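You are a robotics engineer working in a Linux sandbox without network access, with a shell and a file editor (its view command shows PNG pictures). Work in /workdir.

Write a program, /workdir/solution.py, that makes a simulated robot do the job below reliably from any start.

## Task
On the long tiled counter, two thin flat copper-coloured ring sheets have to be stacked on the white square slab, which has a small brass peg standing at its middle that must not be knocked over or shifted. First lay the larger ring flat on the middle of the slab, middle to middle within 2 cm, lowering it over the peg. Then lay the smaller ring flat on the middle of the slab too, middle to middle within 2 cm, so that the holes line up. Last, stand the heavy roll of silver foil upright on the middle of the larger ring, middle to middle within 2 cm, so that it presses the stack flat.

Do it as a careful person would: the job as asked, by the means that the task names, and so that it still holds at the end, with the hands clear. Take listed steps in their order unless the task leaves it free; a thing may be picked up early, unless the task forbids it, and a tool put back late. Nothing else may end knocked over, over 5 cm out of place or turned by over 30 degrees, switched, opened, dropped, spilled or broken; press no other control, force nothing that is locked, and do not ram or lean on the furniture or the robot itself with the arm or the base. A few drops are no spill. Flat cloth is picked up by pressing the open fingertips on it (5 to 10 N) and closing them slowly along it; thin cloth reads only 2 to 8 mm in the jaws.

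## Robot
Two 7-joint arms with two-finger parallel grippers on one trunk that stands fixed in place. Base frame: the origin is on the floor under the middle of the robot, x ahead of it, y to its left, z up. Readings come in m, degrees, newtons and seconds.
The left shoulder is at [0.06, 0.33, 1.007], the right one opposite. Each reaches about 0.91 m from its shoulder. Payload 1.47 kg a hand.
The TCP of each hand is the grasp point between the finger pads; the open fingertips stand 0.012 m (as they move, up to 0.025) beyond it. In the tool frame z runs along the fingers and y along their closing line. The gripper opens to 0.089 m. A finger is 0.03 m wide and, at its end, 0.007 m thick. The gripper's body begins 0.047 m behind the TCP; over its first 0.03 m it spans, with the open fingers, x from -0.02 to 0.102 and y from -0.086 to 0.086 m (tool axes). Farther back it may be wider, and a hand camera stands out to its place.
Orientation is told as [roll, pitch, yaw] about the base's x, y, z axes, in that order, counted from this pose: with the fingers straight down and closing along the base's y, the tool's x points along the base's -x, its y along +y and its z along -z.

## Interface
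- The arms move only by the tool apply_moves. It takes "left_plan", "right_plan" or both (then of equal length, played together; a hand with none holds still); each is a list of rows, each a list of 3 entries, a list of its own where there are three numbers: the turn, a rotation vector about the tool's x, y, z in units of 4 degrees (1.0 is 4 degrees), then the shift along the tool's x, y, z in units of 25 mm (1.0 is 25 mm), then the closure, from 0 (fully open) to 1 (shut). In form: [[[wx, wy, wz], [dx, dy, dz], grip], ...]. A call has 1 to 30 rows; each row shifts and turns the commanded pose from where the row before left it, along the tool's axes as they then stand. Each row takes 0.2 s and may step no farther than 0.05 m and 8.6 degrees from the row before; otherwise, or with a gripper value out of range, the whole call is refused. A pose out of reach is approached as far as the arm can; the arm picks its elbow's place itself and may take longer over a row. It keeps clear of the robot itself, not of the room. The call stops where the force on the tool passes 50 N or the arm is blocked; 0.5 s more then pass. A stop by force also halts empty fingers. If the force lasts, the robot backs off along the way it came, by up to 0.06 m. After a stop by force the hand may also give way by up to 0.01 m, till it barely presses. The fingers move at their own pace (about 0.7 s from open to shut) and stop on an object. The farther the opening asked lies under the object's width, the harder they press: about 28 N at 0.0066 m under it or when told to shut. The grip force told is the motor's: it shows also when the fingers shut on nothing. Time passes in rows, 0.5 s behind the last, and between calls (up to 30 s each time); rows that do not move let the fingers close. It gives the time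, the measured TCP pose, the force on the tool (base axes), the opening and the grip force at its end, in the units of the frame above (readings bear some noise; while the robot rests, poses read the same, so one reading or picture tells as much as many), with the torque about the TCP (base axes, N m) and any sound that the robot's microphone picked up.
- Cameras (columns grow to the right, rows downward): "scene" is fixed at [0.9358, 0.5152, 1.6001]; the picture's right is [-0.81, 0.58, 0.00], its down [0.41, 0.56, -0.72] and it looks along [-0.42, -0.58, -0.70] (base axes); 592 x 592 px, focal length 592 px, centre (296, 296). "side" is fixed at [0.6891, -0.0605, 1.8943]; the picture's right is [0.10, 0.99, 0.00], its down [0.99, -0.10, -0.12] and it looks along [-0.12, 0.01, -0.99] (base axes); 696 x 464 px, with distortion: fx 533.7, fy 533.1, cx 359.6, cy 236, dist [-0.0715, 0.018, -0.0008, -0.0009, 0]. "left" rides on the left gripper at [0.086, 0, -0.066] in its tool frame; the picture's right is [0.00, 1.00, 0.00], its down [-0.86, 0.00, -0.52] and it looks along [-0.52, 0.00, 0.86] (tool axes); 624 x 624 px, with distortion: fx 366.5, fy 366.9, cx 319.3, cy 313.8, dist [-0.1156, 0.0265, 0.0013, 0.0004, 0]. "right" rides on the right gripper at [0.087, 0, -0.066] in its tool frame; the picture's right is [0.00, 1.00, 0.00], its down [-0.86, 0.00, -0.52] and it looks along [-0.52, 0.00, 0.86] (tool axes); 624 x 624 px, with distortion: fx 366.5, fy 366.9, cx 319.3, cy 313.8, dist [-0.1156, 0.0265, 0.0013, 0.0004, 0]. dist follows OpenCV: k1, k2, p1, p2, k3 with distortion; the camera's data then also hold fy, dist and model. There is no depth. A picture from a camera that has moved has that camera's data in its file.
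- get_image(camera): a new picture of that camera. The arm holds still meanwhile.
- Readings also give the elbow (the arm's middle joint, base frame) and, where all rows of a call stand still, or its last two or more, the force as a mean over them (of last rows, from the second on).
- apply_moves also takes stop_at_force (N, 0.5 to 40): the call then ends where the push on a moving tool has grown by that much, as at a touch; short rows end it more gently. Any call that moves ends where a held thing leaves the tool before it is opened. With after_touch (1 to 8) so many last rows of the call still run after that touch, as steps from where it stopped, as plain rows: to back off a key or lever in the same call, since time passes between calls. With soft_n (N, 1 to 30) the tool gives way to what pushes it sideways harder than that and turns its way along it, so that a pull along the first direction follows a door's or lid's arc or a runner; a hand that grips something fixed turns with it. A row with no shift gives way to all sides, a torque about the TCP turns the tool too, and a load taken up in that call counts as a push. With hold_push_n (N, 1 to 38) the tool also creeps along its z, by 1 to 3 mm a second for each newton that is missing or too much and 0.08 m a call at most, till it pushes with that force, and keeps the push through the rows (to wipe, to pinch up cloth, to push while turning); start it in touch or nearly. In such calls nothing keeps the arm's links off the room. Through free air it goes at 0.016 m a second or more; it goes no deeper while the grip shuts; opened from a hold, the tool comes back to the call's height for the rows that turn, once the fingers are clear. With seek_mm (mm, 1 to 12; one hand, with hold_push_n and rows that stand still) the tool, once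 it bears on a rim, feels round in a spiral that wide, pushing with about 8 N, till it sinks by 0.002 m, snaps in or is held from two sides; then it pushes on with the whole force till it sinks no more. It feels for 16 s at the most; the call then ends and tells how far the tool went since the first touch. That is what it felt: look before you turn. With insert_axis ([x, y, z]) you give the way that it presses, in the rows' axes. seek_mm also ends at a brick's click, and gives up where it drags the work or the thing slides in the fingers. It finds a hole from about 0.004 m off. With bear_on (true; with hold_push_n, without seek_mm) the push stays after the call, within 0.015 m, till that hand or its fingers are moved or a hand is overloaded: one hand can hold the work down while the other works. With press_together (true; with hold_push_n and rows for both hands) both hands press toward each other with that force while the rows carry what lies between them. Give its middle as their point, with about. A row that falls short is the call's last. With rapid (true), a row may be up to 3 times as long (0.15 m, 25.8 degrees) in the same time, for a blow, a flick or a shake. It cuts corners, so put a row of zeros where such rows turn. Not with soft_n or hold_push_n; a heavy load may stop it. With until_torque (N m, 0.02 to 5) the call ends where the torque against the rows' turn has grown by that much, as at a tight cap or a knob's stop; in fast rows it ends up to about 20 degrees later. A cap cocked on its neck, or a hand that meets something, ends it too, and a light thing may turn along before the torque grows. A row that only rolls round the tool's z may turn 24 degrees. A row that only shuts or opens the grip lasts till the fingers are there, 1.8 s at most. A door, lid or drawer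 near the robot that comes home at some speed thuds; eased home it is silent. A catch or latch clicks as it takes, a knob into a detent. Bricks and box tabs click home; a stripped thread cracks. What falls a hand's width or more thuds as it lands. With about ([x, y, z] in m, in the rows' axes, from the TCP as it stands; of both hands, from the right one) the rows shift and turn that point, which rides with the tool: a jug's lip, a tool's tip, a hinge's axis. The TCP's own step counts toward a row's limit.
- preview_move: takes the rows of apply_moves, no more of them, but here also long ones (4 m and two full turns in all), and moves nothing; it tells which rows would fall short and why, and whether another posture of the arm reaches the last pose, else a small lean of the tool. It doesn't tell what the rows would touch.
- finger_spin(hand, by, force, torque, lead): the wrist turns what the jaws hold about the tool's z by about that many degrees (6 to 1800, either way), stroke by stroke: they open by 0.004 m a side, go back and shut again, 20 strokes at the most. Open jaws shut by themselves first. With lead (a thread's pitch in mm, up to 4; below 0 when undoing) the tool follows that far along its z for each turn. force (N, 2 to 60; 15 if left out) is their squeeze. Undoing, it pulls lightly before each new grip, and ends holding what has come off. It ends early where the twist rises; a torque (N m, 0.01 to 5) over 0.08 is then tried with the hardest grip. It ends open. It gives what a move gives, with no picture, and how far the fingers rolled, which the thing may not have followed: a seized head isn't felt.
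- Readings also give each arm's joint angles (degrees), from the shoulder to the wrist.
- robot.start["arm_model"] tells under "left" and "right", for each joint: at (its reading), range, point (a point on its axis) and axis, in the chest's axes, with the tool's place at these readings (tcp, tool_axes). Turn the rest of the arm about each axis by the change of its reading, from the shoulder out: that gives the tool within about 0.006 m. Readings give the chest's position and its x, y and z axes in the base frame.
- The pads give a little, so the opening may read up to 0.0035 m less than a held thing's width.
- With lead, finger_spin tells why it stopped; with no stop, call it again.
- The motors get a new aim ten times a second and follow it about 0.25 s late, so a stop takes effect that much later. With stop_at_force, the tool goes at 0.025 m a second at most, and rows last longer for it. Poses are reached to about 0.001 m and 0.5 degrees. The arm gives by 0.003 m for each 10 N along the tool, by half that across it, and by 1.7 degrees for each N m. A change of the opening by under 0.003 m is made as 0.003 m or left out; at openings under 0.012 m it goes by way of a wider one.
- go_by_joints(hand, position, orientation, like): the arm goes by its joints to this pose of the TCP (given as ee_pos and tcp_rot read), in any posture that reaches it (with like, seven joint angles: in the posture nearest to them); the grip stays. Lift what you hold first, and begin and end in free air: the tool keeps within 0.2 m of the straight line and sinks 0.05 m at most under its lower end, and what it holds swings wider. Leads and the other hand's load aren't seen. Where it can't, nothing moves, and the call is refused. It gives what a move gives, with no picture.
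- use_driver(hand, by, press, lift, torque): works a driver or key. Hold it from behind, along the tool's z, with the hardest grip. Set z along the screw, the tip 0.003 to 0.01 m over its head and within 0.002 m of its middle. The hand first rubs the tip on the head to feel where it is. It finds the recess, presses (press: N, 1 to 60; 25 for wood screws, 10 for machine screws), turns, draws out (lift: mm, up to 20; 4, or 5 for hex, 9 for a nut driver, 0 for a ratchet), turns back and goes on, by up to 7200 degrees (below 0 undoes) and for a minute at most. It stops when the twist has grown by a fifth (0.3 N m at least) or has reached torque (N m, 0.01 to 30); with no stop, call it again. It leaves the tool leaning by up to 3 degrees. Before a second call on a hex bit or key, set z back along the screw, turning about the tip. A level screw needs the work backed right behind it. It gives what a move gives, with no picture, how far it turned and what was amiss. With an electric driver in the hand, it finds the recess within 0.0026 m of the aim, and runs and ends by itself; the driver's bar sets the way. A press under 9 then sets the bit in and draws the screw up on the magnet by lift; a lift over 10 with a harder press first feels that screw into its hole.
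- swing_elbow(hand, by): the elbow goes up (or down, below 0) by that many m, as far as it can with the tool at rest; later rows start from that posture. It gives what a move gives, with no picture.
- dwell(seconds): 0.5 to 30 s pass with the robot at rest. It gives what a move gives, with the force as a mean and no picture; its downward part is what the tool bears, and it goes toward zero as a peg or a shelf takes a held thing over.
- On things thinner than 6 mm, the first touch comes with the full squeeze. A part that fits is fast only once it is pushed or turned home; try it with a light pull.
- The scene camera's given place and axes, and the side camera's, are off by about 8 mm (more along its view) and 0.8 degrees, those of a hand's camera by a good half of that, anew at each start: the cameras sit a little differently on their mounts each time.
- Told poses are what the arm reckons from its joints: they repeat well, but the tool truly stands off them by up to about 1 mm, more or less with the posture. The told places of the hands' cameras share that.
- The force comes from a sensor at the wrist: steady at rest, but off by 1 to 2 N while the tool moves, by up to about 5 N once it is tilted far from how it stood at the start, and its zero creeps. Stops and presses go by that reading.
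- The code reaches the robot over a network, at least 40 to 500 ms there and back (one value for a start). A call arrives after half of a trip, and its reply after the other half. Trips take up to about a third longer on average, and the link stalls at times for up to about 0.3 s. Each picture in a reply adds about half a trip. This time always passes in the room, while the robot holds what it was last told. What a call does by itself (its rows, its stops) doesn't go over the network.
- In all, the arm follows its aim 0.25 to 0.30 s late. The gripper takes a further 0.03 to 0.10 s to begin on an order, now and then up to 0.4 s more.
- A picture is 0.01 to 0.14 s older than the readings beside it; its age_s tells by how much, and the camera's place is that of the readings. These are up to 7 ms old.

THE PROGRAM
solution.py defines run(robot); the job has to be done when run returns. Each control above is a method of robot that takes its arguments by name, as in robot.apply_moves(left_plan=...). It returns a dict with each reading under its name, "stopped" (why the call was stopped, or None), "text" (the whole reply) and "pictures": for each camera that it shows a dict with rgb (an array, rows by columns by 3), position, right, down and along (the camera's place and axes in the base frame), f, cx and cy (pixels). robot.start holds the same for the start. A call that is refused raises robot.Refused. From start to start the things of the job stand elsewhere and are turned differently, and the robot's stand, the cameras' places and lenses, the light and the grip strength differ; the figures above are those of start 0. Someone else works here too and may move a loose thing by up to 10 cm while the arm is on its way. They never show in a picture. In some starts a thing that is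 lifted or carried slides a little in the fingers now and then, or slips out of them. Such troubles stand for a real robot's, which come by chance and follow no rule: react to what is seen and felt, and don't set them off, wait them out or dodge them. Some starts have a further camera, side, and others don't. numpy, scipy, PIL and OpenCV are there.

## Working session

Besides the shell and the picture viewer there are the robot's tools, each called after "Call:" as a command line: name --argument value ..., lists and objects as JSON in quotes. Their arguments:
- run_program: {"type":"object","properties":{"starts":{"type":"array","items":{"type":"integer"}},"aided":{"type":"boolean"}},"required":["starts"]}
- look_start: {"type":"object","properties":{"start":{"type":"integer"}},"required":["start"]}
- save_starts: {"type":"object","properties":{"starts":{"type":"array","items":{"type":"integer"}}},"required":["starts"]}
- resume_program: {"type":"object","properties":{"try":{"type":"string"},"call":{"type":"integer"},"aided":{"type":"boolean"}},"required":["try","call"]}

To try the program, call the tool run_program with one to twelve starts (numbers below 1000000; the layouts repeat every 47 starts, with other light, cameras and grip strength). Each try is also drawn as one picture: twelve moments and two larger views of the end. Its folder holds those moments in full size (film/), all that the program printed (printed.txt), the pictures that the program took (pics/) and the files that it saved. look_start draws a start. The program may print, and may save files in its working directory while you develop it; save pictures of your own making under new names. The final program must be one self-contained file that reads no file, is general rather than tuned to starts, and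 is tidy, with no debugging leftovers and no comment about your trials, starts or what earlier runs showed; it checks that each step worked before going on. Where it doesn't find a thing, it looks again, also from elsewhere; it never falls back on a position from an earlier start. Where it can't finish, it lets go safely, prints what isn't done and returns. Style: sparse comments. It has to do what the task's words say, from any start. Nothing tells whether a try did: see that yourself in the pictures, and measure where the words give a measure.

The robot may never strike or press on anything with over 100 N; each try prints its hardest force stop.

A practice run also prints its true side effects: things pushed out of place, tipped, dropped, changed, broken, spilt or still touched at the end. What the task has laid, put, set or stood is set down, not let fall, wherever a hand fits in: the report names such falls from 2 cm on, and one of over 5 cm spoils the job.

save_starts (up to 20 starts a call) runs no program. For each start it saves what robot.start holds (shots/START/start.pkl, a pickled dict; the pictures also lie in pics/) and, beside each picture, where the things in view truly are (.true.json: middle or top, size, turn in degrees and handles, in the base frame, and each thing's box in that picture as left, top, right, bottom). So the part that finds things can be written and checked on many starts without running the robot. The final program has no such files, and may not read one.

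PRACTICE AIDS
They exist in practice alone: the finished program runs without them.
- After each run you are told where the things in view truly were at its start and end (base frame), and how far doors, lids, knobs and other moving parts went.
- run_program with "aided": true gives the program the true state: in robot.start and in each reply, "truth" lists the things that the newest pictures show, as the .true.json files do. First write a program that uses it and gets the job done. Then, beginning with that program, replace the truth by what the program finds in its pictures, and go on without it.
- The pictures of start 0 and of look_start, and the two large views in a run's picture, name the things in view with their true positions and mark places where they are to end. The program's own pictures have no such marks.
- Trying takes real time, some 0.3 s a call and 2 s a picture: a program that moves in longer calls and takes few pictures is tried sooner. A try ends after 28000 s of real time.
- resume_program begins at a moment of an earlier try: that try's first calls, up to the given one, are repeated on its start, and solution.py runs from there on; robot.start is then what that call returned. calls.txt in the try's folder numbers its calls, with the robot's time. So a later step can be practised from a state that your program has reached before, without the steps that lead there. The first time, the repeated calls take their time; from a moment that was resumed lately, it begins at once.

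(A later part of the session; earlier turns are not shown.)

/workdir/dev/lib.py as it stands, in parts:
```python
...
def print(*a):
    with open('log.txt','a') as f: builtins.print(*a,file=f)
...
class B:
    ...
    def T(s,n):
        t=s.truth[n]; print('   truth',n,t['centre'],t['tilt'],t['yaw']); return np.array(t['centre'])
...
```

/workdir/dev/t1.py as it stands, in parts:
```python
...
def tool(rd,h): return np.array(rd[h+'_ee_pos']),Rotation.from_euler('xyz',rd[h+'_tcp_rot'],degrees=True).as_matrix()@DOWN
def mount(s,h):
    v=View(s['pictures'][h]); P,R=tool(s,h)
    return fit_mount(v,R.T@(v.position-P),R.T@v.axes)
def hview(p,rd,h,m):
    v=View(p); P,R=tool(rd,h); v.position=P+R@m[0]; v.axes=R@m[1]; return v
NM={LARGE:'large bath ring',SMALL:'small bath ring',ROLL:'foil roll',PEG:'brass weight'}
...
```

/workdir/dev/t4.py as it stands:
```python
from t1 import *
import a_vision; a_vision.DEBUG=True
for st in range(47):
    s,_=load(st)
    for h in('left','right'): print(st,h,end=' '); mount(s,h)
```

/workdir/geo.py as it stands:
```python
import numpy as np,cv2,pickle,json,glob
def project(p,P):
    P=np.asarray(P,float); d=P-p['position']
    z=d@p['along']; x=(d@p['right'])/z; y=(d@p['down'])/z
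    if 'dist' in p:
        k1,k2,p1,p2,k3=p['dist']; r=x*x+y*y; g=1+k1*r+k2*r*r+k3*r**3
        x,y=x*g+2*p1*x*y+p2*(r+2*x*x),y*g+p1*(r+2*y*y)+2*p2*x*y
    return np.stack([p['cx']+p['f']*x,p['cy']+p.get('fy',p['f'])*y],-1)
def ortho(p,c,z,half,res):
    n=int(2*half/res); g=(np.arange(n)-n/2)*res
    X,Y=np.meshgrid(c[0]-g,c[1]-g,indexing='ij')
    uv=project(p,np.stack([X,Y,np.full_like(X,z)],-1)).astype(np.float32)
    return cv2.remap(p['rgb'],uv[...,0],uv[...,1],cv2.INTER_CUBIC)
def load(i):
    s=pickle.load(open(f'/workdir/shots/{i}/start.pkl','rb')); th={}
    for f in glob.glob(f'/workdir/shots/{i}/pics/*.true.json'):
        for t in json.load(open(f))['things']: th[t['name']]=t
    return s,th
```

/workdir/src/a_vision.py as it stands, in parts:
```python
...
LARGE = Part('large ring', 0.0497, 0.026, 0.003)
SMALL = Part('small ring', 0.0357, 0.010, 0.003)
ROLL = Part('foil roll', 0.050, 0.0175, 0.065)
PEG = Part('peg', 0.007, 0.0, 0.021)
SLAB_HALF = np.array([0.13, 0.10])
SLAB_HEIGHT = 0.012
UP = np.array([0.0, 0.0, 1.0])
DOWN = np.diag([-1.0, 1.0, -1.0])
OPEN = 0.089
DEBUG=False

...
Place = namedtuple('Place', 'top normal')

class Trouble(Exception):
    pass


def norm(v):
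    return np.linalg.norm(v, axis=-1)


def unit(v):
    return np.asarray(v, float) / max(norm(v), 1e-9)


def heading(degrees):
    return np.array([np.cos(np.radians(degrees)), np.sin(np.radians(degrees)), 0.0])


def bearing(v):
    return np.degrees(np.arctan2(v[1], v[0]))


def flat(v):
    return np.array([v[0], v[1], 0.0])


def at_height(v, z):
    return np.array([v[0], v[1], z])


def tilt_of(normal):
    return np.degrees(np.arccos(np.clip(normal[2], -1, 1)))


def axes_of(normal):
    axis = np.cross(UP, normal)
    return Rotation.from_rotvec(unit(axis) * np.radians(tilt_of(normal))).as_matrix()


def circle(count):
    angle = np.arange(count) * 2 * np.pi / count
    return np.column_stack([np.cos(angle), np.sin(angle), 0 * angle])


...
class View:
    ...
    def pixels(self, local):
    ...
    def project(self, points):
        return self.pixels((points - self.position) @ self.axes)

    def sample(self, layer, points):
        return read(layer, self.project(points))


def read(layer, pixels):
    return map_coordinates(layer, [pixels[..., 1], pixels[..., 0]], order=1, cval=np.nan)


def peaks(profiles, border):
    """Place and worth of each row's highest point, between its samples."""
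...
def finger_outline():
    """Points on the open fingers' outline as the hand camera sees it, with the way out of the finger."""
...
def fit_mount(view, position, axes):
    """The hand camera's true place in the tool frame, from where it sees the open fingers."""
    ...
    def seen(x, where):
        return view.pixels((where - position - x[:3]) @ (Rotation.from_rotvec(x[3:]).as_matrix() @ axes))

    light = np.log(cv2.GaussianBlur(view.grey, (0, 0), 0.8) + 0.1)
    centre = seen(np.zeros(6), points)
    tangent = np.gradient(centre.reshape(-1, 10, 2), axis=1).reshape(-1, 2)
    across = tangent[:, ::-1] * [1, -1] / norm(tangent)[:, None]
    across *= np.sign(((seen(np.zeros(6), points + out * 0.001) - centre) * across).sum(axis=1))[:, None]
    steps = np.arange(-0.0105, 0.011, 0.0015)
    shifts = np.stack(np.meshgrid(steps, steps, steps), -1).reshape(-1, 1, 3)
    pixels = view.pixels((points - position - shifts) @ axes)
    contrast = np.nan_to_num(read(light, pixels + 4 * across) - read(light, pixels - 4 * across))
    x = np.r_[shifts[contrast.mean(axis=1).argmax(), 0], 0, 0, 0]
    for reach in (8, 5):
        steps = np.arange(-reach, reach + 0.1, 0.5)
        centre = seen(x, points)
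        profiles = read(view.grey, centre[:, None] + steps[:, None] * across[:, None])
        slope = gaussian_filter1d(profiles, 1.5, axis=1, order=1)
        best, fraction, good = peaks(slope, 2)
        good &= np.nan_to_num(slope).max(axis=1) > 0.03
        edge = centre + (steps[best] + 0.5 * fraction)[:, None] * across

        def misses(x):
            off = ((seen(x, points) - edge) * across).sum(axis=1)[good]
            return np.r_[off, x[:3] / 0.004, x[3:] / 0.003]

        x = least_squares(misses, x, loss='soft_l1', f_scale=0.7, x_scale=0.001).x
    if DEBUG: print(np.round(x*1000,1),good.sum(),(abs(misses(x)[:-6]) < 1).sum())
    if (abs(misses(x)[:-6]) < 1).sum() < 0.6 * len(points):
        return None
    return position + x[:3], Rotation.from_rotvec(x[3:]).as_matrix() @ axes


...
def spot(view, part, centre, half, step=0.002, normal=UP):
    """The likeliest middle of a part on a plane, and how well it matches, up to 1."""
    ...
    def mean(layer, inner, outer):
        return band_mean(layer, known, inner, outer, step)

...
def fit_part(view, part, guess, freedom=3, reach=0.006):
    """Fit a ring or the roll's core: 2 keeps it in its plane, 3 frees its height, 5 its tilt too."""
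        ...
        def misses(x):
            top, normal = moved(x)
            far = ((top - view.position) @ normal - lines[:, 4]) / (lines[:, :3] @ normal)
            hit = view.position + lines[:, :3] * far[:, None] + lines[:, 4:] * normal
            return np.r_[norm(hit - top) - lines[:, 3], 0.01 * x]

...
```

```bash
cd /workdir && python3 - <<'EOF'
s=open('src/a_vision.py').read()
s=s.replace("steps = np.arange(-0.0105, 0.011, 0.0015)","steps = np.arange(-9, 10) * 0.0015").replace("for reach in (8, 5):","for reach in (9, 7, 4):")
s=s.replace("x = least_squares(misses, x, loss='soft_l1', f_scale=0.7, x_scale=0.001).x","x = x + least_squares(lambda d: misses(x + d), np.zeros(6), loss='soft_l1', f_scale=0.7, x_scale=0.001).x")
s=s.replace("x[3:] / 0.003]","x[3:] / PRI]").replace("DEBUG=False","DEBUG=False;PRI=0.003")
open('src/a_vision.py','w').write(s)
EOF
cat > dev/t5.py <<'EOF'
from t1 import *
import a_vision,multiprocessing as mp
def one(st):
    s,th=load(st); out=[]
    for h in('left','right'):
        for part in(LARGE,SMALL):
            c=at_height(th[NM[part]]['centre'],0.893); v=View(s['pictures'][h])
            q,sc=spot(v,part,c,(0.04,0.04))
            if sc<0.9: continue
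            f=fit_part(v,part,Place(q,UP),2)
            if f is None: continue
            row=[norm(f.top-c)]
            for pri in(0.001,0.002,0.003,0.006,0.012):
                a_vision.PRI=pri; m=mount(s,h); v2=hview(s['pictures'][h],s,h,m)
                ray=v2.axes@v.axes.T@(f.top-v.position); P=v2.position+ray*(0.893-v2.position[2])/ray[2]; row.append(norm(P-c))
            out.append(row+[st])
    return out
if __name__=='__main__':
    A=np.array([r for o in mp.Pool(2).map(one,range(47)) for r in o]); print(len(A))
    print(np.round(np.percentile(A[:,:-1],[50,90,100],axis=0)*1000,1)); print(np.round(A[np.argsort(-A[:,3])[:8]]*1000,1))
EOF
python3 dev/t5.py; python3 dev/t4.py | awk '{print $NF, $0}' | sort -n | head -5
```

```text
52
[[ 6.1  3.4  3.9  6.6  9.3 10.8]
 [11.   6.9  9.9 13.2 17.4 19.1]
 [14.5 10.5 17.2 20.5 23.4 24.8]]
[[6.80e+00 3.50e+00 1.72e+01 2.05e+01 2.34e+01 2.48e+01 4.00e+04]
 [9.40e+00 3.70e+00 1.44e+01 1.77e+01 2.16e+01 2.36e+01 0.00e+00]
 [1.70e+00 4.00e+00 1.26e+01 1.60e+01 1.91e+01 2.07e+01 2.90e+04]
 [8.00e-01 1.00e+00 7.50e+00 1.52e+01 2.07e+01 2.29e+01 3.50e+04]
 [1.50e+00 2.70e+00 1.00e+01 1.35e+01 1.71e+01 1.89e+01 3.40e+04]
 [4.80e+00 1.30e+00 1.08e+01 1.33e+01 1.56e+01 1.68e+01 2.40e+04]
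 [4.40e+00 3.30e+00 9.00e+00 1.27e+01 1.66e+01 1.83e+01 3.80e+04]
 [8.60e+00 7.40e+00 8.30e+00 1.24e+01 1.74e+01 1.91e+01 3.70e+04]]
71 19 right [  2.3   5.4  -8.6 -23.8  -0.4 -18.1] 100 71
85 11 left [ -6.5  -0.1   6.8   2.2 -31.2 -12.7] 100 85
86 28 right [ -3.4   4.2   5.4  -0.6  -6.8 -14.5] 100 86
86 33 left [ -2.2  -4.2  -1.9  14.4 -10.3   6.4] 100 86
87 37 right [-5.7 -4.1  5.7  3.3 -6.4  7.3] 100 87
```

```bash
cd /workdir && cat > dev/t6.py <<'EOF'
from t1 import *
import a_vision,multiprocessing as mp
pts,out=finger_outline()
def one(st):
    s,th=load(st); res=[]
    for h in('left','right'):
        a_vision.PRI=0.006
        v=View(s['pictures'][h]); P,R=tool(s,h); m=mount(s,h); A0=R.T@v.axes
        seen=lambda w:v.pixels((w-m[0])@m[1])
        c=seen(pts); t=np.gradient(c.reshape(-1,10,2),axis=1).reshape(-1,2); ac=t[:,::-1]*[1,-1]/norm(t)[:,None]
        ac*=np.sign(((seen(pts+out*0.001)-c)*ac).sum(1))[:,None]
        steps=np.arange(-5,5.1,0.5); pr=read(v.grey,c[:,None]+steps[:,None]*ac[:,None]); b,fr,g=peaks(gaussian_filter1d(pr,1.5,axis=1,order=1),2)
        off=steps[b]+0.5*fr
        truth=[]
        for part in(LARGE,SMALL):
            cc=at_height(th[NM[part]]['centre'],0.893); q,sc=spot(v,part,cc,(0.04,0.04))
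            f=fit_part(v,part,Place(q,UP),2) if sc>0.9 else None
            if f is not None: truth.append((v.project(f.top),R.T@(cc-P)))
        res.append(dict(st=st,h=h,x=np.r_[m[0]-[0.0865,0,-0.06665],Rotation.from_matrix(m[1]@A0.T).as_rotvec()],off=off,edge=c+off[:,None]*ac,ac=ac,A0=A0,truth=truth,w=s[h+'_gripper_width']))
    return res
if __name__=='__main__':
    D=[r for o in mp.Pool(2).map(one,range(47)) for r in o]; pickle.dump(D,open('dev/fing.pkl','wb'))
    X=np.array([d['x'] for d in D])*1000; print(X.mean(0).round(1),X.std(0).round(1)); print(np.corrcoef(X.T).round(2))
    O=np.array([d['off'] for d in D]); np.set_printoptions(linewidth=150,suppress=True)
    print(np.median(O,0).reshape(10,10).round(1)); print(O.std(0).reshape(10,10).round(1))
EOF
python3 dev/t6.py
```

```text
[ 0.2 -0.2 -0.4 -0.6 -6.4 -0.8] [ 3.   1.8  5.1  7.7 12.6  7.9]
[[ 1.   -0.04 -0.75  0.08  0.93  0.04]
 [-0.04  1.   -0.04 -0.82 -0.06 -0.85]
 [-0.75 -0.04  1.    0.03 -0.72 -0.01]
 [ 0.08 -0.82  0.03  1.    0.09  0.66]
 [ 0.93 -0.06 -0.72  0.09  1.    0.06]
 [ 0.04 -0.85 -0.01  0.66  0.06  1.  ]]
[[-0.1 -0.1 -0.  -0.   0.1  0.1  0.1  0.2  0.2  0.3]
 [ 0.2  0.2  0.2  0.2  0.2  0.2  0.2  0.1  0.1  0.1]
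 [-0.1 -0.1 -0.1 -0.1 -0.  -0.  -0.  -0.1 -0.  -0. ]
 [ 0.1  0.2  0.2  0.2  0.3  0.4  0.3  0.4  0.4  0.4]
 [-0.3 -0.3 -0.3 -0.2 -0.1 -0.1 -0.   0.1  0.1  0.2]
 [-0.1 -0.1 -0.  -0.   0.   0.1  0.1  0.2  0.2  0.2]
 [ 0.2  0.1  0.1  0.1  0.1  0.1  0.1  0.1  0.1  0.1]
 [-0.  -0.  -0.  -0.  -0.  -0.  -0.  -0.  -0.  -0. ]
 [ 0.1  0.2  0.2  0.2  0.2  0.3  0.3  0.3  0.4  0.4]
 [-0.4 -0.3 -0.3 -0.2 -0.2 -0.1 -0.   0.   0.1  0.2]]
[[0.5 0.4 0.3 0.2 0.4 0.4 0.1 0.1 0.1 0.2]
 [0.2 0.2 0.2 0.2 0.2 0.3 0.3 0.4 0.5 0.6]
 [0.1 0.1 0.1 0.1 0.1 0.1 0.1 0.1 0.1 0.1]
 [0.2 0.2 0.5 0.3 0.3 0.4 0.4 0.4 0.5 0.5]
 [0.7 0.7 0.6 0.6 0.5 0.4 0.4 0.3 0.2 0.2]
 [0.4 0.3 0.3 0.2 0.5 0.2 0.1 0.1 0.2 0.2]
 [0.2 0.2 0.6 0.2 0.2 0.3 0.4 0.4 0.5 0.6]
 [0.1 0.1 0.1 0.1 0.1 0.1 0.1 0.1 0.1 0.1]
 [0.2 0.2 0.3 0.3 0.3 0.3 0.4 0.4 0.5 0.5]
 [0.7 0.8 0.8 0.6 0.5 0.5 0.4 0.3 0.2 0.2]]
```

```bash
cd /workdir && cat > dev/t7.py <<'EOF'
from t1 import *
import a_vision
np.set_printoptions(linewidth=150,suppress=True)
cal=pickle.load(open('dev/cal.pkl','rb'))
D=pickle.load(open('dev/fing.pkl','rb')); pts,out=finger_outline(); nom=np.array([0.0865,0,-0.06665])
v=View(load(0)[0]['pictures']['left'])
def fit(d,pri,nu):
    def F(x):
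        p=pts.copy(); sg=np.sign(p[:,1]); p[:,1]+=sg*(x[6]+x[7]*p[:,2]/0.02); p[:,2]+=x[8]
        off=((v.pixels((p-nom-x[:3])@(Rotation.from_rotvec(x[3:6]).as_matrix()@d['A0']))-d['edge'])*d['ac']).sum(1)+x[9]*1000
        return np.r_[off,x[:3]/0.004,x[3:6]/pri,x[6:]/nu]
    o=least_squares(F,np.zeros(10),loss='soft_l1',f_scale=0.7,x_scale=0.001); return o.x,o.fun[:100]
for pri,nu in[(0.0005,[1e-6]*4),(0.001,[1e-6]*4),(0.001,[1e-6,1e-6,1e-6,3e-4]),(0.001,[1e-6,3e-4,1e-6,3e-4]),(0.003,[1e-6,3e-4,1e-6,3e-4]),(0.001,[2e-4,3e-4,2e-4,3e-4]),(0.003,[2e-4,3e-4,2e-4,3e-4]),(0.008,[5e-4,5e-4,5e-4,5e-4])]:
    X=[];Rs=[];E=[];N=[]
    for d in D:
        x,r=fit(d,pri,np.array(nu)); X.append(x); Rs.append(np.median(abs(r))); A=Rotation.from_rotvec(x[3:6]).as_matrix()@d['A0']
        for uv,P in d['truth']: E.append(norm(v.pixels((P-nom-x[:3])@A)-uv)/366*norm(P-nom))
        if (d['st'],d['h']) in cal:
            c=cal[d['st'],d['h']]; Pt=np.array([0,0,0.035]); loc=(Pt-nom-d['A0']@c[:3])@(d['A0']@Rotation.from_rotvec(c[3:]).as_matrix())
            N.append(nom+x[:3]+A@loc-Pt)
    print(pri,nu,'res',np.round(np.percentile(Rs,[50,100]),2),'far',np.round(np.percentile(E,[50,90,100])*1000,1),'near rms',np.round(np.sqrt(np.mean(np.square(N),0))*1000,2),'\n   mean',(np.mean(X,0)*1000).round(1),'sd',(np.std(X,0)*1000).round(1))
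EOF
python3 dev/t7.py
```

```text
0.0005 [1e-06, 1e-06, 1e-06, 1e-06] res [0.3  0.62] far [3.4 5.1 8.1] near rms [0.26 0.2  0.43] 
   mean [-0.1 -0.1 -0.9 -0.1 -0.1 -0.3 -0.   0.   0.   0. ] sd [3.7 2.9 4.4 2.8 0.1 2.4 0.  0.  0.  0. ]
0.001 [1e-06, 1e-06, 1e-06, 1e-06] res [0.23 0.45] far [3.4 5.4 7.2] near rms [0.24 0.19 0.43] 
   mean [-0.1 -0.1 -0.9 -0.2 -0.5 -0.4 -0.   0.   0.   0. ] sd [3.7 2.7 4.4 3.6 1.1 3.4 0.  0.  0.  0. ]
0.001 [1e-06, 1e-06, 1e-06, 0.0003] res [0.22 0.35] far [3.3 5.4 7.2] near rms [0.25 0.19 0.46] 
   mean [-0.1 -0.1 -0.9 -0.2 -0.5 -0.4  0.   0.   0.   0.1] sd [3.7 2.7 4.4 3.6 1.1 3.5 0.  0.  0.  0.1]
0.001 [1e-06, 0.0003, 1e-06, 0.0003] res [0.23 0.51] far [3.6 5.4 7.5] near rms [0.22 0.19 0.45] 
   mean [-0.1 -0.1 -0.9 -0.2 -0.1 -0.4  0.   0.1  0.   0.1] sd [3.8 2.7 4.4 3.7 0.1 3.5 0.  0.1 0.  0.1]
0.003 [1e-06, 0.0003, 1e-06, 0.0003] res [0.17 0.57] far [ 3.6  7.  10.1] near rms [0.18 0.18 0.45] 
   mean [-0.  -0.2 -0.8 -0.6 -1.7 -0.7  0.   0.1  0.   0.1] sd [3.6 2.1 4.5 6.4 3.  6.5 0.  0.1 0.  0.1]
0.001 [0.0002, 0.0003, 0.0002, 0.0003] res [0.23 0.45] far [3.7 5.5 7.5] near rms [0.29 0.19 0.51] 
   mean [-0.1 -0.1 -0.9 -0.2 -0.1 -0.4  0.   0.1  0.   0.1] sd [3.6 2.7 4.3 3.7 0.1 3.6 0.1 0.1 0.  0.1]
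0.003 [0.0002, 0.0003, 0.0002, 0.0003] res [0.18 0.57] far [ 3.6  7.  10. ] near rms [0.23 0.18 0.5 ] 
   mean [ 0.  -0.2 -0.8 -0.6 -1.5 -0.7  0.   0.1  0.   0.1] sd [3.5 2.1 4.4 6.5 2.5 6.5 0.1 0.1 0.  0.1]
0.008 [0.0005, 0.0005, 0.0005, 0.0005] res [0.15 0.53] far [ 4.5  9.2 13.3] near rms [0.23 0.17 0.59] 
   mean [ 0.3 -0.2 -0.7 -0.6 -4.4 -0.8  0.1  0.   0.   0.2] sd [3.  1.7 4.2 8.1 5.1 8.4 0.3 0.1 0.  0.2]
```

```bash
cd /workdir && python3 - <<'EOF'
s=open('src/a_vision.py').read()
s=s.replace("\nDEBUG=False;PRI=0.003","").replace("x[3:] / PRI]","x[3:] / 0.0007]")
s=s.replace("    if DEBUG: print(np.round(x*1000,1),good.sum(),(abs(misses(x)[:-6]) < 1).sum())\n","")
s=s.replace("if (abs(misses(x)[:-6]) < 1).sum() < 0.6 * len(points):","if (abs(misses(x)[:-6]) < 1.5).sum() < 0.7 * len(points):")
s=s.replace("""    axis = np.cross(UP, normal)
    return Rotation.from_rotvec(unit(axis) * np.radians(tilt_of(normal))).as_matrix()
""","""    x, y, z = normal
    return np.array([[1 - x * x / (1 + z), -x * y / (1 + z), x],
                     [-x * y / (1 + z), 1 - y * y / (1 + z), y],
                     [-x, -y, z]])


def leaning(toward, degrees):
    return UP * np.cos(np.radians(degrees)) - heading(toward) * np.sin(np.radians(degrees))
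""")
s=s.replace("""class Trouble(Exception):
    pass
""","""class Trouble(Exception):
    \"\"\"A step did not work.\"\"\"
""")
s=s.replace("SLAB_HALF = np.array([0.13, 0.10])","PARTS = (LARGE, SMALL, ROLL)\nSLAB_HALF = np.array([0.13, 0.10])")
s+='''

def looks_bare(view, centre, radius):
    points = centre + np.vstack([circle(24) * radius, circle(12) * radius / 2])
    grey = view.sample(view.grey, points)
    return bool((grey > 0.55).all() and (abs(view.sample(view.warm, points)) < 0.12).all())
'''
open('src/a_vision.py','w').write(s)
EOF
cat > src/b_arm.py <<'EOF'


# ---------------------------------------------------------------- moving

SHOULDERS = {'left': np.array([0.06, 0.33, 1.007]), 'right': np.array([0.06, -0.33, 1.007])}


class Pose(namedtuple('Pose', 'at yaw up')):
    """A tool pose: the TCP, the unwrapped turn, and the direction opposite to the fingers."""

    @property
    def axes(self):
        c, s, _ = heading(self.yaw)
        return axes_of(self.up) @ np.array([[c, -s, 0], [s, c, 0], [0, 0, 1]]) @ DOWN

    def points(self, local):
        return self.at + local @ self.axes.T

    def shifted(self, by):
        return self._replace(at=self.at + by)

    def back(self, distance):
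        return self.shifted(self.up * distance)

    def toward(self, goal, step, turn):
        angle = abs(goal.yaw - self.yaw) + np.degrees(norm(goal.up - self.up)) * 1.1
        count = max(1, int(np.ceil(max(norm(goal.at - self.at) / step, angle / turn))))
        return [Pose(self.at + (goal.at - self.at) * t, self.yaw + (goal.yaw - self.yaw) * t,
                     unit(self.up + (goal.up - self.up) * t)) for t in np.arange(1, count + 1) / count]


def pose_with(local, point, yaw, up):
    """The pose that brings a point of the tool frame to a point of the room."""
    return Pose(point - Pose(0, yaw, up).axes @ local, yaw, up)


def tip_length(opening):
    """The fingers swing on links, so their tips move out as they close."""
    return np.sqrt(0.055 ** 2 - (opening / 2 - 0.009) ** 2) - 0.030


def azimuth(hand, point):
    return bearing(point - SHOULDERS[hand])


def reaches(hand, *poses, spare=0.006):
    for pose in poses:
        wrist = pose.back(0.247).at - SHOULDERS[hand]
        along = wrist @ pose.up
        stretch = np.hypot(along, norm(wrist - along * pose.up) - 0.076)
        if stretch > 0.6489 - spare or not 30 < azimuth(hand, pose.at) - pose.yaw < 330:
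            return False
    return True


class Arm:
    def __init__(self, robot, name):
        self.robot, self.name, self.state = robot, name, robot.start
        self.opening = OPEN
        self.grip = None
        roll_sense = np.sign(robot.start['arm_model'][name]['axis'][-1][2])
        wrist_roll = roll_sense * self.reading('joint angles')[-1]
        self.pose = self.measured(azimuth(name, self.reading('ee_pos')) - 180 + wrist_roll)
        self.mount, self.calibrated = None, False

    def reading(self, key):
        return np.array(self.state[f'{self.name}_{key}'], float)

    @property
    def width(self):
        return float(self.reading('gripper_width'))

    def measured(self, near_yaw=None):
        near_yaw = self.pose.yaw if near_yaw is None else near_yaw
        turned = Rotation.from_euler('xyz', self.reading('tcp_rot'), degrees=True).as_matrix()
        yaw = bearing(axes_of(turned[:, 2]).T @ turned[:, 0])
        return Pose(self.reading('ee_pos'), near_yaw + (yaw - near_yaw + 180) % 360 - 180, turned[:, 2])

    def view_of(self, picture):
        view, tool = View(picture), self.measured()
        if not self.calibrated:
            told = tool.axes.T @ (view.position - tool.at), tool.axes.T @ view.axes
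            fitted = fit_mount(view, *told) if self.width > OPEN - 0.001 else None
            self.mount, self.calibrated = fitted or told, fitted is not None
        view.position, view.axes = tool.points(self.mount[0]), tool.axes @ self.mount[1]
        return view

    def look(self):
        self.state = self.robot.get_image(camera=self.name)
        return self.view_of(self.state['pictures'][self.name])

    def move(self, *goals, step=0.04, turn=8.0, guard=None, opening=None):
        """Go through the goals; with a guard in newtons, tell whether a touch ended the move."""
        path = [self.pose]
        for goal in goals:
            path += path[-1].toward(goal, step, turn)
        openings = np.linspace(self.opening, self.opening if opening is None else opening, len(path))
        rows = [[(Rotation.from_matrix(a.axes.T @ b.axes).as_rotvec(degrees=True) / 4).tolist(),
                 (a.axes.T @ (b.at - a.at) / 0.025).tolist(), float(np.clip(1 - width / OPEN, 0, 1))]
                for a, b, width in zip(path, path[1:], openings[1:])]
        options = {'stop_at_force': guard} if guard else {}
        for first in range(0, len(rows), 30):
            last = min(first + 30, len(rows))
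            try:
                self.state = self.robot.apply_moves(**{f'{self.name}_plan': rows[first:last]}, **options)
            except self.robot.Refused as refusal:
                raise Trouble(f'a move was refused: {refusal}') from refusal
            self.opening = openings[last]
            stopped = self.state['stopped']
            short = self.follow(path[last], stopped)
            if stopped and 'left the tool' in stopped:
                if self.grip:
                    self.grip = None
                    raise Trouble('it slipped out of the fingers')
                return self.move(*goals[-1:], step=step, turn=turn, guard=guard, opening=opening)
            if stopped and guard:
                return True
            if stopped or short:
                raise Trouble(f'the {self.name} arm did not get there: {stopped or "out of reach"}')
        return False

    def follow(self, aim, stopped):
        """Rows count from the commanded pose, which is steadier than its reading: keep track of it."""
        actual = self.measured()
        miss = actual.at - aim.at
        if abs(actual.yaw - aim.yaw) > 1.5 or norm(actual.up - aim.up) > 0.025:
            aim = actual._replace(at=aim.at)
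        self.pose = aim.shifted(miss if stopped or norm(miss) > 0.0015 else 0.3 * miss)
        return norm(miss) > 0.015

    def shift(self, by, **options):
        return self.move(self.pose.shifted(by), **options)

    def set_fingers(self, opening, rows=1):
        self.move(*[self.pose] * rows, opening=opening)

    def settle_on(self, goal):
        self.move(goal, step=0.012)
        for _ in range(2):
            miss = flat(goal.at - self.measured().at)
            if norm(miss) > 0.0007:
                self.shift(miss)
EOF
cat > src/c_plan.py <<'EOF'


# ---------------------------------------------------------------- planning

# How a part lies in the hand: the opening, and its top's middle and normal in the tool frame.
Grip = namedtuple('Grip', 'part opening top normal')
Grasp = namedtuple('Grasp', 'hand grip pose')
Delivery = namedtuple('Delivery', 'lean beside over')
Drag = namedtuple('Drag', 'hand opening start end')

HELD_WIDTH = {LARGE: (0.017, 0.032), SMALL: (0.061, 0.074), ROLL: (0.031, 0.043)}
STANDOFF = {LARGE: 0.014, SMALL: 0.014, ROLL: 0.045}
SPINS = range(45, 316, 15)


def grips_for(part, lean=0):
    """The small ring is pinched across; the others by their wall, with one finger in the hole."""
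    if part is SMALL:
        return [Grip(part, 0.079, np.array([0, 0, tip_length(0.079) - part.height]), -UP)]
    if part is LARGE:
        opening, offset, depth = 0.042, 0.036, tip_length(0.042) - part.height
    else:
        opening, offset, depth = roll_opening(lean), 0.032, -0.013
    return [Grip(part, opening, np.array([0, side * offset, depth]), -UP) for side in (1, -1)]


def roll_opening(lean):
    """The opening that leaves the inner finger free in the core of the upright roll."""
    return min(OPEN, 0.057 + 0.094 * np.tan(np.radians(lean)))


def outward_spins(grip):
    """The turns of the hand with which leaning gains most reach and tips the part onto its near edge."""
    return [180] if grip.part is SMALL else [90 if grip.top[1] > 0 else 270]


def hand_points(opening):
    half, tip = opening / 2, tip_length(opening)
    knuckle = max(half + 0.042, 0.06)
    boxes = [((-0.016, 0, 0.016), (half, half + 0.008), (tip, tip - 0.02, tip - 0.04)),
             ((-0.018, 0.018), (half + 0.02,), (tip - 0.041,)),
             ((-0.02, 0.02), (0.015, 0.045, knuckle), (-0.047, -0.077)),
             ((-0.04, 0, 0.04), (0, 0.03, 0.06), (-0.08, -0.12, -0.16, -0.2)),
             ((0.06, 0.102), (0, 0.025), (-0.047, -0.08))]
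    points = np.vstack([np.stack(np.meshgrid(*box), -1).reshape(-1, 3) for box in boxes])
    return np.vstack([points, points * [1, -1, 1]])


def underside(grip):
    across = axes_of(-grip.normal)
    return grip.top - grip.normal * grip.part.height + circle(24) @ across.T * grip.part.outer


def loaded_points(grip):
    return np.vstack([hand_points(grip.opening), underside(grip)])


def carrying(grip, bottom, yaw, normal=UP):
    """The pose that holds a part with the middle of its underside at bottom."""
    up = unit(2 * normal - Pose(0, yaw, normal).axes @ grip.normal)
    return pose_with(grip.top - grip.normal * grip.part.height, bottom, yaw, up)


def lowest_at(pose, grip, z):
    return pose.shifted(UP * (z - pose.points(loaded_points(grip))[:, 2].min()))


class Bench:
    """What is known of the counter, and the plans that follow from it."""

    def __init__(self):
        self.counter = None
        self.turn = 0
        self.places = {}
        self.stack = []

    @property
    def slab(self):
        return self.counter + SLAB_HEIGHT

    @property
    def peg(self):
        return at_height(self.places[PEG].top, self.slab + PEG.height)

    @property
    def stack_top(self):
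        return self.slab + sum(part.height for part in self.stack)

    def set_counter(self, z):
        rise, self.counter = z - self.counter, z
        self.places = {part: Place(top + UP * rise, normal) for part, (top, normal) in self.places.items()}

    def off_slab(self, points):
        local = (points - self.peg) @ np.column_stack([heading(self.turn), heading(self.turn + 90)])
        return norm(np.maximum(abs(local) - SLAB_HALF, 0))

    def support(self, point):
        return self.slab if self.off_slab(point) == 0 else self.counter

    def gap(self, points, *ignore):
        """The least sideways distance from the points to anything that is as high as they are."""
        gaps = [0.1]
        if 'slab' not in ignore:
            gaps.append(self.off_slab(points[points[:, 2] < self.slab + 0.003]).min(initial=0.1))
        for part, place in self.places.items():
            if part not in ignore:
                low = points[points[:, 2] < place.top[2] + (0.008 if part is ROLL else 0.002)]
                gaps.append(norm(low[:, :2] - place.top[:2]).min(initial=1) - part.outer)
        return min(gaps)

    def path_gap(self, hand, poses, shape, *ignore):
        path = poses[:1] + [pose for a, b in zip(poses, poses[1:]) for pose in a.toward(b, 0.015, 12)]
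        if not reaches(hand, *path, spare=0.003):
            return -1
        return self.gap(np.vstack([pose.points(shape) for pose in path]), *ignore)

    def lookout(self, hand, point, yaw):
        """A pose clear of everything from which the hand's camera sees the point."""
        for lean in range(0, 66, 3):
            up = leaning(azimuth(hand, point), lean)
            height = max(0.085, self.counter + 0.125 - point[2])
            pose = pose_with(np.array([0.02, 0, height / up[2]]), point, yaw, up)
            if reaches(hand, pose, spare=0.012):
                return pose
        return None

    def grasp(self, hand, part, place, leans=(0,)):
        toward = azimuth(hand, place.top)
        on_slab = place.top[2] - part.height > self.counter + 0.003
        ignore = (part, 'slab') if on_slab else (part,)
        for lean in leans:
            options = []
            for grip in grips_for(part, lean):
                best_spin, shape = outward_spins(grip)[0], hand_points(grip.opening)
                up = leaning(toward, lean) if lean else place.normal
                edge = place.top - place.normal * part.height - heading(toward) * part.outer
                top = edge + axes_of(up) @ (heading(toward) * part.outer + UP * part.height) if lean else place.top
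                for spin in [best_spin] if lean else SPINS:
                    pose = pose_with(grip.top, top, toward - spin, up)
                    near = pose.back(STANDOFF[part])
                    above = reaches(hand, pose, near) and self.lookout(hand, place.top, pose.yaw)
                    gap = self.path_gap(hand, [above, near, pose], shape, *ignore) if above else -1
                    if gap > 0.005:
                        cost = abs(spin - best_spin) / 10000 - min(gap, 0.03) + self.misfit(pose, shape, place)
                        options.append((cost, Grasp(hand, grip, pose)))
            if options:
                return min(options, key=lambda option: option[0])[1]
        return None

    def misfit(self, pose, shape, place):
        """How far the fingertips would have to dip into what lies under them."""
        tips = pose.points(shape[shape[:, 2] == shape[:, 2].max()])
        return 20 * max(0, max(self.support(tip) - tip[2] for tip in tips) - 0.001)

    def delivery(self, hand, grip, yaw=None):
        """The poses beside and over the peg; the hand leans only as far as its reach demands."""
        part, toward, shape = grip.part, azimuth(hand, self.peg), loaded_points(grip)
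        for lean in range(0, 31):
            normal, tipped = leaning(toward, lean), np.radians(lean)
            bottom = (self.peg + UP * (0.006 + part.inner * np.sin(tipped))
                      - heading(toward) * 0.4 * part.outer * (1 - np.cos(tipped)))
            spins = outward_spins(grip) if lean else SPINS
            for spin in sorted(spins, key=lambda spin: abs(toward - spin - (toward - 180 if yaw is None else yaw))):
                over = carrying(grip, bottom, toward - spin, normal)
                beside = over.shifted(heading(over.yaw) * (part.outer + 0.022))
                drawn_out = lowest_at(over, grip, self.stack_top).back(STANDOFF[part])
                if reaches(hand, over, beside, drawn_out):
                    poses = [self.low(beside, grip), beside, over, lowest_at(over, grip, self.stack_top + 0.004)]
                    if self.path_gap(hand, poses, shape, part, PEG, *self.stack) > 0.008:
                        return Delivery(lean, beside, over)
        return None

    def low(self, pose, grip):
        return lowest_at(pose, grip, self.stack_top + 0.007)

    def route(self, hand, grip, start, goal):
        """A low way round the roll and the peg; the roomiest one if none is roomy enough."""
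        shape, ignore = loaded_points(grip), (grip.part,)
        detours = [at_height(np.add(start.at, goal.at) / 2 + radius * way, 0)
                   for radius in (0.04, 0.08, 0.12, 0.16, 0.22) for way in circle(12)]
        detours.sort(key=lambda via: norm(flat(via - start.at)) + norm(flat(via - goal.at)))
        routes = [[goal]] + [[self.low(Pose(via, yaw, up), grip), goal] for via in detours
                             for yaw, up in (((start.yaw + goal.yaw) / 2, unit(start.up + goal.up)), start[1:], goal[1:])]
        wanted = min(0.02, 0.9 * min(self.gap(end.points(shape), *ignore) for end in (start, goal)))
        best_gap, best = 0.003, None
        for route in routes:
            gap = self.path_gap(hand, [start] + route, shape, *ignore)
            if gap > best_gap:
                best_gap, best = gap, route
                if gap >= wanted:
                    break
        return best

    def free_spots(self, part, views):
        """Bare places on the counter, the nearest to the part first."""
        here = self.places[part].top
        grid = np.mgrid[0.4:0.85:0.02, -0.6:0.6:0.02].reshape(2, -1).T
        spots = np.column_stack([grid, np.full(len(grid), self.counter)])
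        for centre in spots[np.argsort(norm(spots - here))]:
            near = min(norm(flat(centre - shoulder)) for shoulder in SHOULDERS.values()) < 0.72
            if near and self.gap(centre + circle(24) * part.outer, part) > 0.025:
                overlaps = norm(flat(centre - here)) < 2 * part.outer + 0.04 and centre[0] > here[0] - 0.02
                if overlaps or any(looks_bare(view, centre, part.outer + 0.035) for view in views):
                    yield Place(centre + UP * part.height, UP)

    def usable(self, hands, part, place):
        """Whether one of the hands can take the part there, with reach to spare."""
        for hand in hands:
            farther = place._replace(top=place.top + heading(azimuth(hand, place.top)) * 0.015)
            if self.grasp(hand, part, farther) and self.grasp(hand, part, place):
                return True
        return False

    def placers(self, part):
        """The hands that can put the part over the peg with little or the least lean."""
        plans = {hand: self.delivery(hand, grips_for(part)[0]) for hand in SHOULDERS}
        leans = {hand: plan.lean for hand, plan in plans.items() if plan}
        return [hand for hand in sorted(leans, key=leans.get) if leans[hand] <= max(6, min(leans.values()) + 2)]

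    def relay(self, grasp, takers, views):
        """Where to set a part down for the other hand."""
        hand, grip, start = grasp
        for place in self.free_spots(grip.part, views):
            if self.usable(takers, grip.part, place):
                toward = azimuth(hand, place.top)
                for spin in sorted(SPINS, key=lambda spin: abs(toward - spin - start.yaw))[:10]:
                    pose = pose_with(grip.top, place.top, toward - spin, UP)
                    poses = [pose.back(max(0.03, STANDOFF[grip.part])), pose]
                    if (reaches(hand, *poses) and self.path_gap(hand, poses, hand_points(grip.opening), grip.part) > 0.015
                            and self.route(hand, grip, self.low(start, grip), self.low(pose, grip))):
                        return pose
        return None

    def hooks(self, hand, part):
        """Leaning poses with the corner of a fingertip in a ring's hole."""
        top = self.places[part].top
        toward, floor = azimuth(hand, top), at_height(top, self.support(top))
        opening, sides = (0.014, [0]) if part is LARGE else (0.042, [0.0245, -0.0245])
        found = []
        for side in sides:
            corner = np.array([-0.015, side, tip_length(opening)])
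            for lean in range(25, 61, 2):
                pose = pose_with(corner, floor, toward - 180, leaning(toward, lean))
                above = reaches(hand, pose, pose.shifted(UP * 0.014)) and self.lookout(hand, top, pose.yaw)
                if above:
                    ignore = (part, 'slab') if floor[2] > self.counter else (part,)
                    if self.path_gap(hand, [above, pose.shifted(UP * 0.014), pose], hand_points(opening), *ignore) > 0.005:
                        found.append((lean, hand, opening, pose))
                    break
        return found

    def drag(self, part, takers, views):
        """A straight pull that brings a ring to where one of the takers can pinch it."""
        top = self.places[part].top
        hooks = sorted((hook for hand in SHOULDERS for hook in self.hooks(hand, part)), key=lambda hook: hook[0])
        rim = at_height(top, self.counter) + circle(24) * part.outer
        room = min(0.012, 0.8 * self.gap(rim, part))
        for place in self.free_spots(part, views) if hooks else []:
            way = flat(place.top - top)
            if min(self.gap(rim + way * t, part) for t in np.linspace(0, 1, 16)) < room:
                continue
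            for _, hand, opening, start in hooks:
                end = start.shifted(way + unit(way) * (part.inner - 0.005 - opening / 2 * (part is LARGE)))
                above = self.lookout(hand, place.top, end.yaw)
                if (above and self.path_gap(hand, [start, end, end.shifted(UP * 0.014), above], hand_points(opening), part) > 0.008
                        and self.usable(takers, part, place)):
                    return Drag(hand, opening, start, end)
        return None

    def next_step(self, part, views):
        """What brings the part nearer to the stack: ('stack', grasp), ('relay', grasp, pose) or ('drag', drag)."""
        place, placers = self.places[part], self.placers(part)
        others = [hand for hand in SHOULDERS if hand not in placers]
        for leans in ((0,), (4, 8, 12, 16)) if part is ROLL else ((0,),):
            grasps = [grasp for hand in placers if (grasp := self.grasp(hand, part, place, leans))]
            if grasps:
                return 'stack', min(grasps, key=lambda grasp: norm(flat(grasp.pose.at - SHOULDERS[grasp.hand])))
            for hand in others:
                grasp = self.grasp(hand, part, place, leans)
                pose = grasp and self.relay(grasp, placers, views)
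                if pose:
                    return 'relay', grasp, pose
                if grasp and self.delivery(hand, grasp.grip):
                    return 'stack', grasp
        if part is not ROLL:
            for takers in (placers, others):
                drag = takers and self.drag(part, takers, views)
                if drag:
                    return 'drag', drag
        return None
EOF
cat > dev/build.sh <<'EOF'
#!/bin/sh
cd /workdir; cat src/a_vision.py src/b_arm.py src/c_plan.py > dev/sol.py
[ -f src/d_job.py ] && cat src/d_job.py >> dev/sol.py
cp dev/sol.py solution.py
for x in "$@"; do cat dev/$x >> solution.py; done
EOF
cat > dev/p1.py <<'EOF'
import sys,time; sys.path[:0]=['/workdir','/workdir/dev']
from sol import *
from geo import load
import multiprocessing as mp
NM={LARGE:'large bath ring',SMALL:'small bath ring',ROLL:'foil roll',PEG:'brass weight'}
ZT={LARGE:.893,SMALL:.893,ROLL:.955,PEG:.923}
def one(a):
    st,seed=a
    s,th=load(st); b=Bench(); b.counter=0.89
    b.places={p:Place(at_height(th[NM[p]]['centre'],ZT[p]),UP) for p in NM}
    views=[View(s['pictures'][c]) for c in('scene',)]
    rng=np.random.default_rng(st*100+seed); line=f'{st:2d}/{seed} '; t0=time.time(); bad=False
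    for part in PARTS:
        if seed:
            for _ in range(100):
                q=b.places[part].top+heading(rng.uniform(0,360))*rng.uniform(0.04,0.1)
                if b.gap(at_height(q,0.89)+circle(24)*part.outer,part)>0.01 and q[0]>0.47 and min(norm(flat(q-x)) for x in SHOULDERS.values())<0.88:
                    b.places[part]=Place(q,UP); break
        line+='| '+part.name[0].upper()+': '
        for k in range(4):
            step=b.next_step(part,views)
            if step is None: line+='NONE '+str(b.places[part].top.round(2))+str(b.places[ROLL].top.round(2)); bad=True; break
            if step[0]=='drag':
                d=step[1]; way=d.end.at-d.start.at; line+=f'drag{d.hand[0]}({tilt_of(d.start.up):.0f},{norm(way)*100:.0f}cm) '
                b.places[part]=Place(b.places[part].top+way-unit(way)*(0.014 if part is LARGE else 0.005),UP)
            elif step[0]=='relay':
                g,pose=step[1:]; q=pose.points(g.grip.top); line+=f'relay{g.hand[0]}({q[0]:.2f},{q[1]:.2f}) '; b.places[part]=Place(q,UP)
            else:
                g=step[1]; d=b.delivery(g.hand,g.grip,g.pose.yaw); r=b.route(g.hand,g.grip,b.low(g.pose,g.grip),b.low(d.beside,g.grip))
                line+=f'{g.hand[0]} sp{azimuth(g.hand,b.places[part].top)-g.pose.yaw:.0f}'+(f' pl{tilt_of(g.pose.up):.0f}' if g.pose.up[2]<0.999 else '')+f' dy{d.over.yaw-g.pose.yaw:.0f}'+(f' LEAN{d.lean}' if d.lean else '')+(' NOROUTE' if r is None else ' via' if len(r)>1 else '')+' '
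                bad|=r is None
                break
        b.stack.append(part); b.places[part]=Place(at_height(b.peg,b.stack_top),UP)
    return ('BAD ' if bad else '')+line+f' {time.time()-t0:.0f}s'
if __name__=='__main__':
    seeds=eval(sys.argv[1])
    for l in mp.Pool(2).imap(one,[(st,k) for k in seeds for st in range(47)]): print(l,flush=True)
EOF
sh dev/build.sh; time python3 dev/p1.py [0]
```

```text
 0/0 | L: l sp90 dy-3 LEAN10 via | S: dragr(25,11cm) relayr(0.58,-0.10) l sp60 dy-102 LEAN16 | F: relayr(0.56,-0.14) l sp90 dy22 LEAN11  2s
 1/0 | L: l sp90 dy-19 LEAN6 via | S: dragr(25,11cm) r sp180 dy1 | F: r sp90 dy4  0s
 2/0 | L: l sp90 dy-4 via | S: dragr(25,20cm) l sp210 dy1 via | F: r sp90 dy26 LEAN5  1s
 3/0 | L: l sp90 dy-4 via | S: dragl(25,13cm) l sp180 dy7 via | F: l sp90 dy7  1s
 4/0 | L: l sp90 dy-2 via | S: l sp255 dy100 LEAN2 | F: relayr(0.58,-0.12) l sp90 dy9  0s
 5/0 | L: l sp90 dy-16 via | S: relayr(0.62,-0.06) l sp180 dy17 LEAN3 | F: relayr(0.52,-0.18) l sp90 dy30 LEAN1  1s
 6/0 | L: l sp90 dy-6 via | S: dragl(25,10cm) l sp210 dy0 via | F: l sp90 dy1  0s
 7/0 | L: l sp90 dy-6 LEAN4 via | S: r sp120 dy7 | F: r sp90 dy4  0s
 8/0 | L: l sp90 dy-2 via | S: relayr(0.62,-0.06) l sp180 dy3 via | F: l sp90 dy1  0s
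 9/0 | L: l sp90 dy-5 via | S: dragl(25,10cm) l sp150 dy5 | F: l sp90 dy-4  0s
10/0 | L: l sp90 dy-5 via | S: r sp180 dy18 LEAN5 | F: r sp90 dy21 LEAN2  0s
11/0 | L: l sp90 dy-22 LEAN5 via | S: dragr(25,13cm) r sp210 dy-0 via | F: r sp90 dy-2  0s
12/0 | L: dragl(25,13cm) l sp90 dy-15 LEAN3 via | S: r sp180 dy6 via | F: r sp90 dy4  0s
13/0 | L: dragl(25,13cm) l sp90 dy7 via | S: relayr(0.64,-0.02) l sp180 dy5 via | F: l sp90 dy-3  0s
14/0 | L: l sp90 dy-2 via | S: dragr(25,11cm) relayr(0.54,-0.12) l sp210 dy4 via | F: r sp90 dy17 LEAN4  1s
15/0 | L: l sp90 dy-2 via | S: relayr(0.62,-0.06) l sp165 dy3 via | F: l sp90 dy-0  0s
16/0 | L: l sp90 dy-15 LEAN7 via | S: relayr(0.56,-0.06) l sp75 dy-89 LEAN14 | F: relayr(0.56,-0.14) l sp90 dy22 LEAN9  1s
17/0 | L: dragl(25,16cm) r sp90 dy-3 via | S: r sp195 dy-0 | F: r sp90 dy5  0s
18/0 | L: dragl(31,14cm) l sp90 dy-4 via | S: dragl(25,10cm) l sp150 dy5 | F: l sp90 dy3  0s
19/0 | L: l sp90 dy-13 LEAN6 via | S: dragr(29,14cm) r sp180 dy3 via | F: r sp90 dy1  0s
20/0 | L: l sp90 dy1 via | S: l sp165 dy1 via | F: l sp90 dy-3  0s
21/0 | L: l sp90 dy6 via | S: l sp195 dy1 via | F: relayr(0.58,-0.10) l sp90 dy-3  0s
22/0 | L: l sp90 dy-2 via | S: r sp150 dy-7 | F: r sp90 dy-2  0s
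23/0 | L: l sp90 dy-18 LEAN5 via | S: r sp180 dy4 | F: r sp90 dy-6  0s
24/0 | L: l sp90 dy-6 via | S: l sp180 dy2 via | F: relayr(0.62,-0.06) l sp90 dy-4  0s
25/0 | L: dragl(25,14cm) l sp90 dy6 via | S: dragl(25,11cm) l sp120 dy-7 | F: l sp90 dy4  0s
26/0 | L: l sp90 dy-18 LEAN5 via | S: dragr(25,10cm) r sp180 dy-4 via | F: r sp90 dy6  0s
27/0 | L: l sp90 dy1 via | S: l sp180 dy2 via | F: relayr(0.48,-0.22) l sp90 dy-6  0s
28/0 | L: dragl(43,18cm) l sp90 dy-15 LEAN7 via | S: dragr(27,21cm) l sp225 dy62 LEAN14 | F: relayr(0.54,-0.16) l sp90 dy28 LEAN9  1s
29/0 | L: dragl(25,14cm) l sp90 dy4 via | S: dragr(25,14cm) l sp195 dy1 via | F: l sp90 dy-1  1s
30/0 | L: dragl(25,14cm) l sp90 dy-1 via | S: dragr(25,16cm) l sp180 dy2 via | F: relayr(0.48,-0.22) l sp90 dy2  1s
31/0 | L: l sp90 dy-6 via | S: l sp240 dy5 via | F: relayr(0.62,-0.08) l sp90 dy7  0s
32/0 | L: l sp90 dy-23 LEAN6 via | S: r sp180 dy4 via | F: r sp90 dy3  0s
BAD 33/0 | L: l sp90 dy1 LEAN16 | S: NONE [ 0.91 -0.25  0.89][ 0.7  -0.26  0.96]| F: r sp90 dy18 LEAN17  1s
34/0 | L: l sp90 dy-5 via | S: dragr(25,13cm) relayr(0.48,-0.04) l sp150 dy2 | F: r sp90 dy11 LEAN5  3s
35/0 | L: l sp90 dy7 via | S: r sp180 dy18 LEAN2 | F: r sp90 dy18  0s
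36/0 | L: r sp105 dy1 via | S: dragr(25,13cm) r sp180 dy16 LEAN2 | F: r sp90 dy7  0s
37/0 | L: l sp90 dy2 via | S: relayr(0.58,0.00) l sp75 dy2 | F: l sp90 dy-2  0s
38/0 | L: relayl(0.64,0.08) r sp90 dy-1 via | S: r sp120 dy-0 | F: r sp90 dy-4  0s
39/0 | L: l sp90 dy-0 via | S: dragr(25,16cm) l sp180 dy20 LEAN1 | F: relayr(0.52,-0.18) l sp90 dy3  1s
40/0 | L: l sp90 dy-19 via | S: dragr(25,11cm) r sp180 dy23 LEAN1 | F: r sp90 dy-5  0s
41/0 | L: l sp90 dy4 via | S: dragl(25,13cm) l sp180 dy3 via | F: relayr(0.58,-0.12) l sp90 dy-6  1s
BAD 42/0 | L: dragl(25,14cm) l sp90 dy0 NOROUTE | S: relayr(0.58,-0.02) l sp150 dy3 | F: l sp90 dy2  1s
43/0 | L: l sp90 dy-1 via | S: dragr(25,19cm) l sp180 dy2 via | F: relayr(0.52,-0.18) l sp90 dy0  1s
44/0 | L: l sp90 dy-2 via | S: r sp165 dy6 LEAN5 | F: r sp90 dy28 LEAN2  0s
45/0 | L: r sp90 dy-4 via | S: r sp180 dy4 | F: r sp90 dy-5  0s
46/0 | L: dragl(43,17cm) l sp90 dy-15 LEAN5 via | S: dragr(35,16cm) r sp180 dy21 LEAN13 | F: r sp90 dy-2 LEAN8 via  1s
real	0m13.749s
user	0m25.764s
sys	0m0.509s
```

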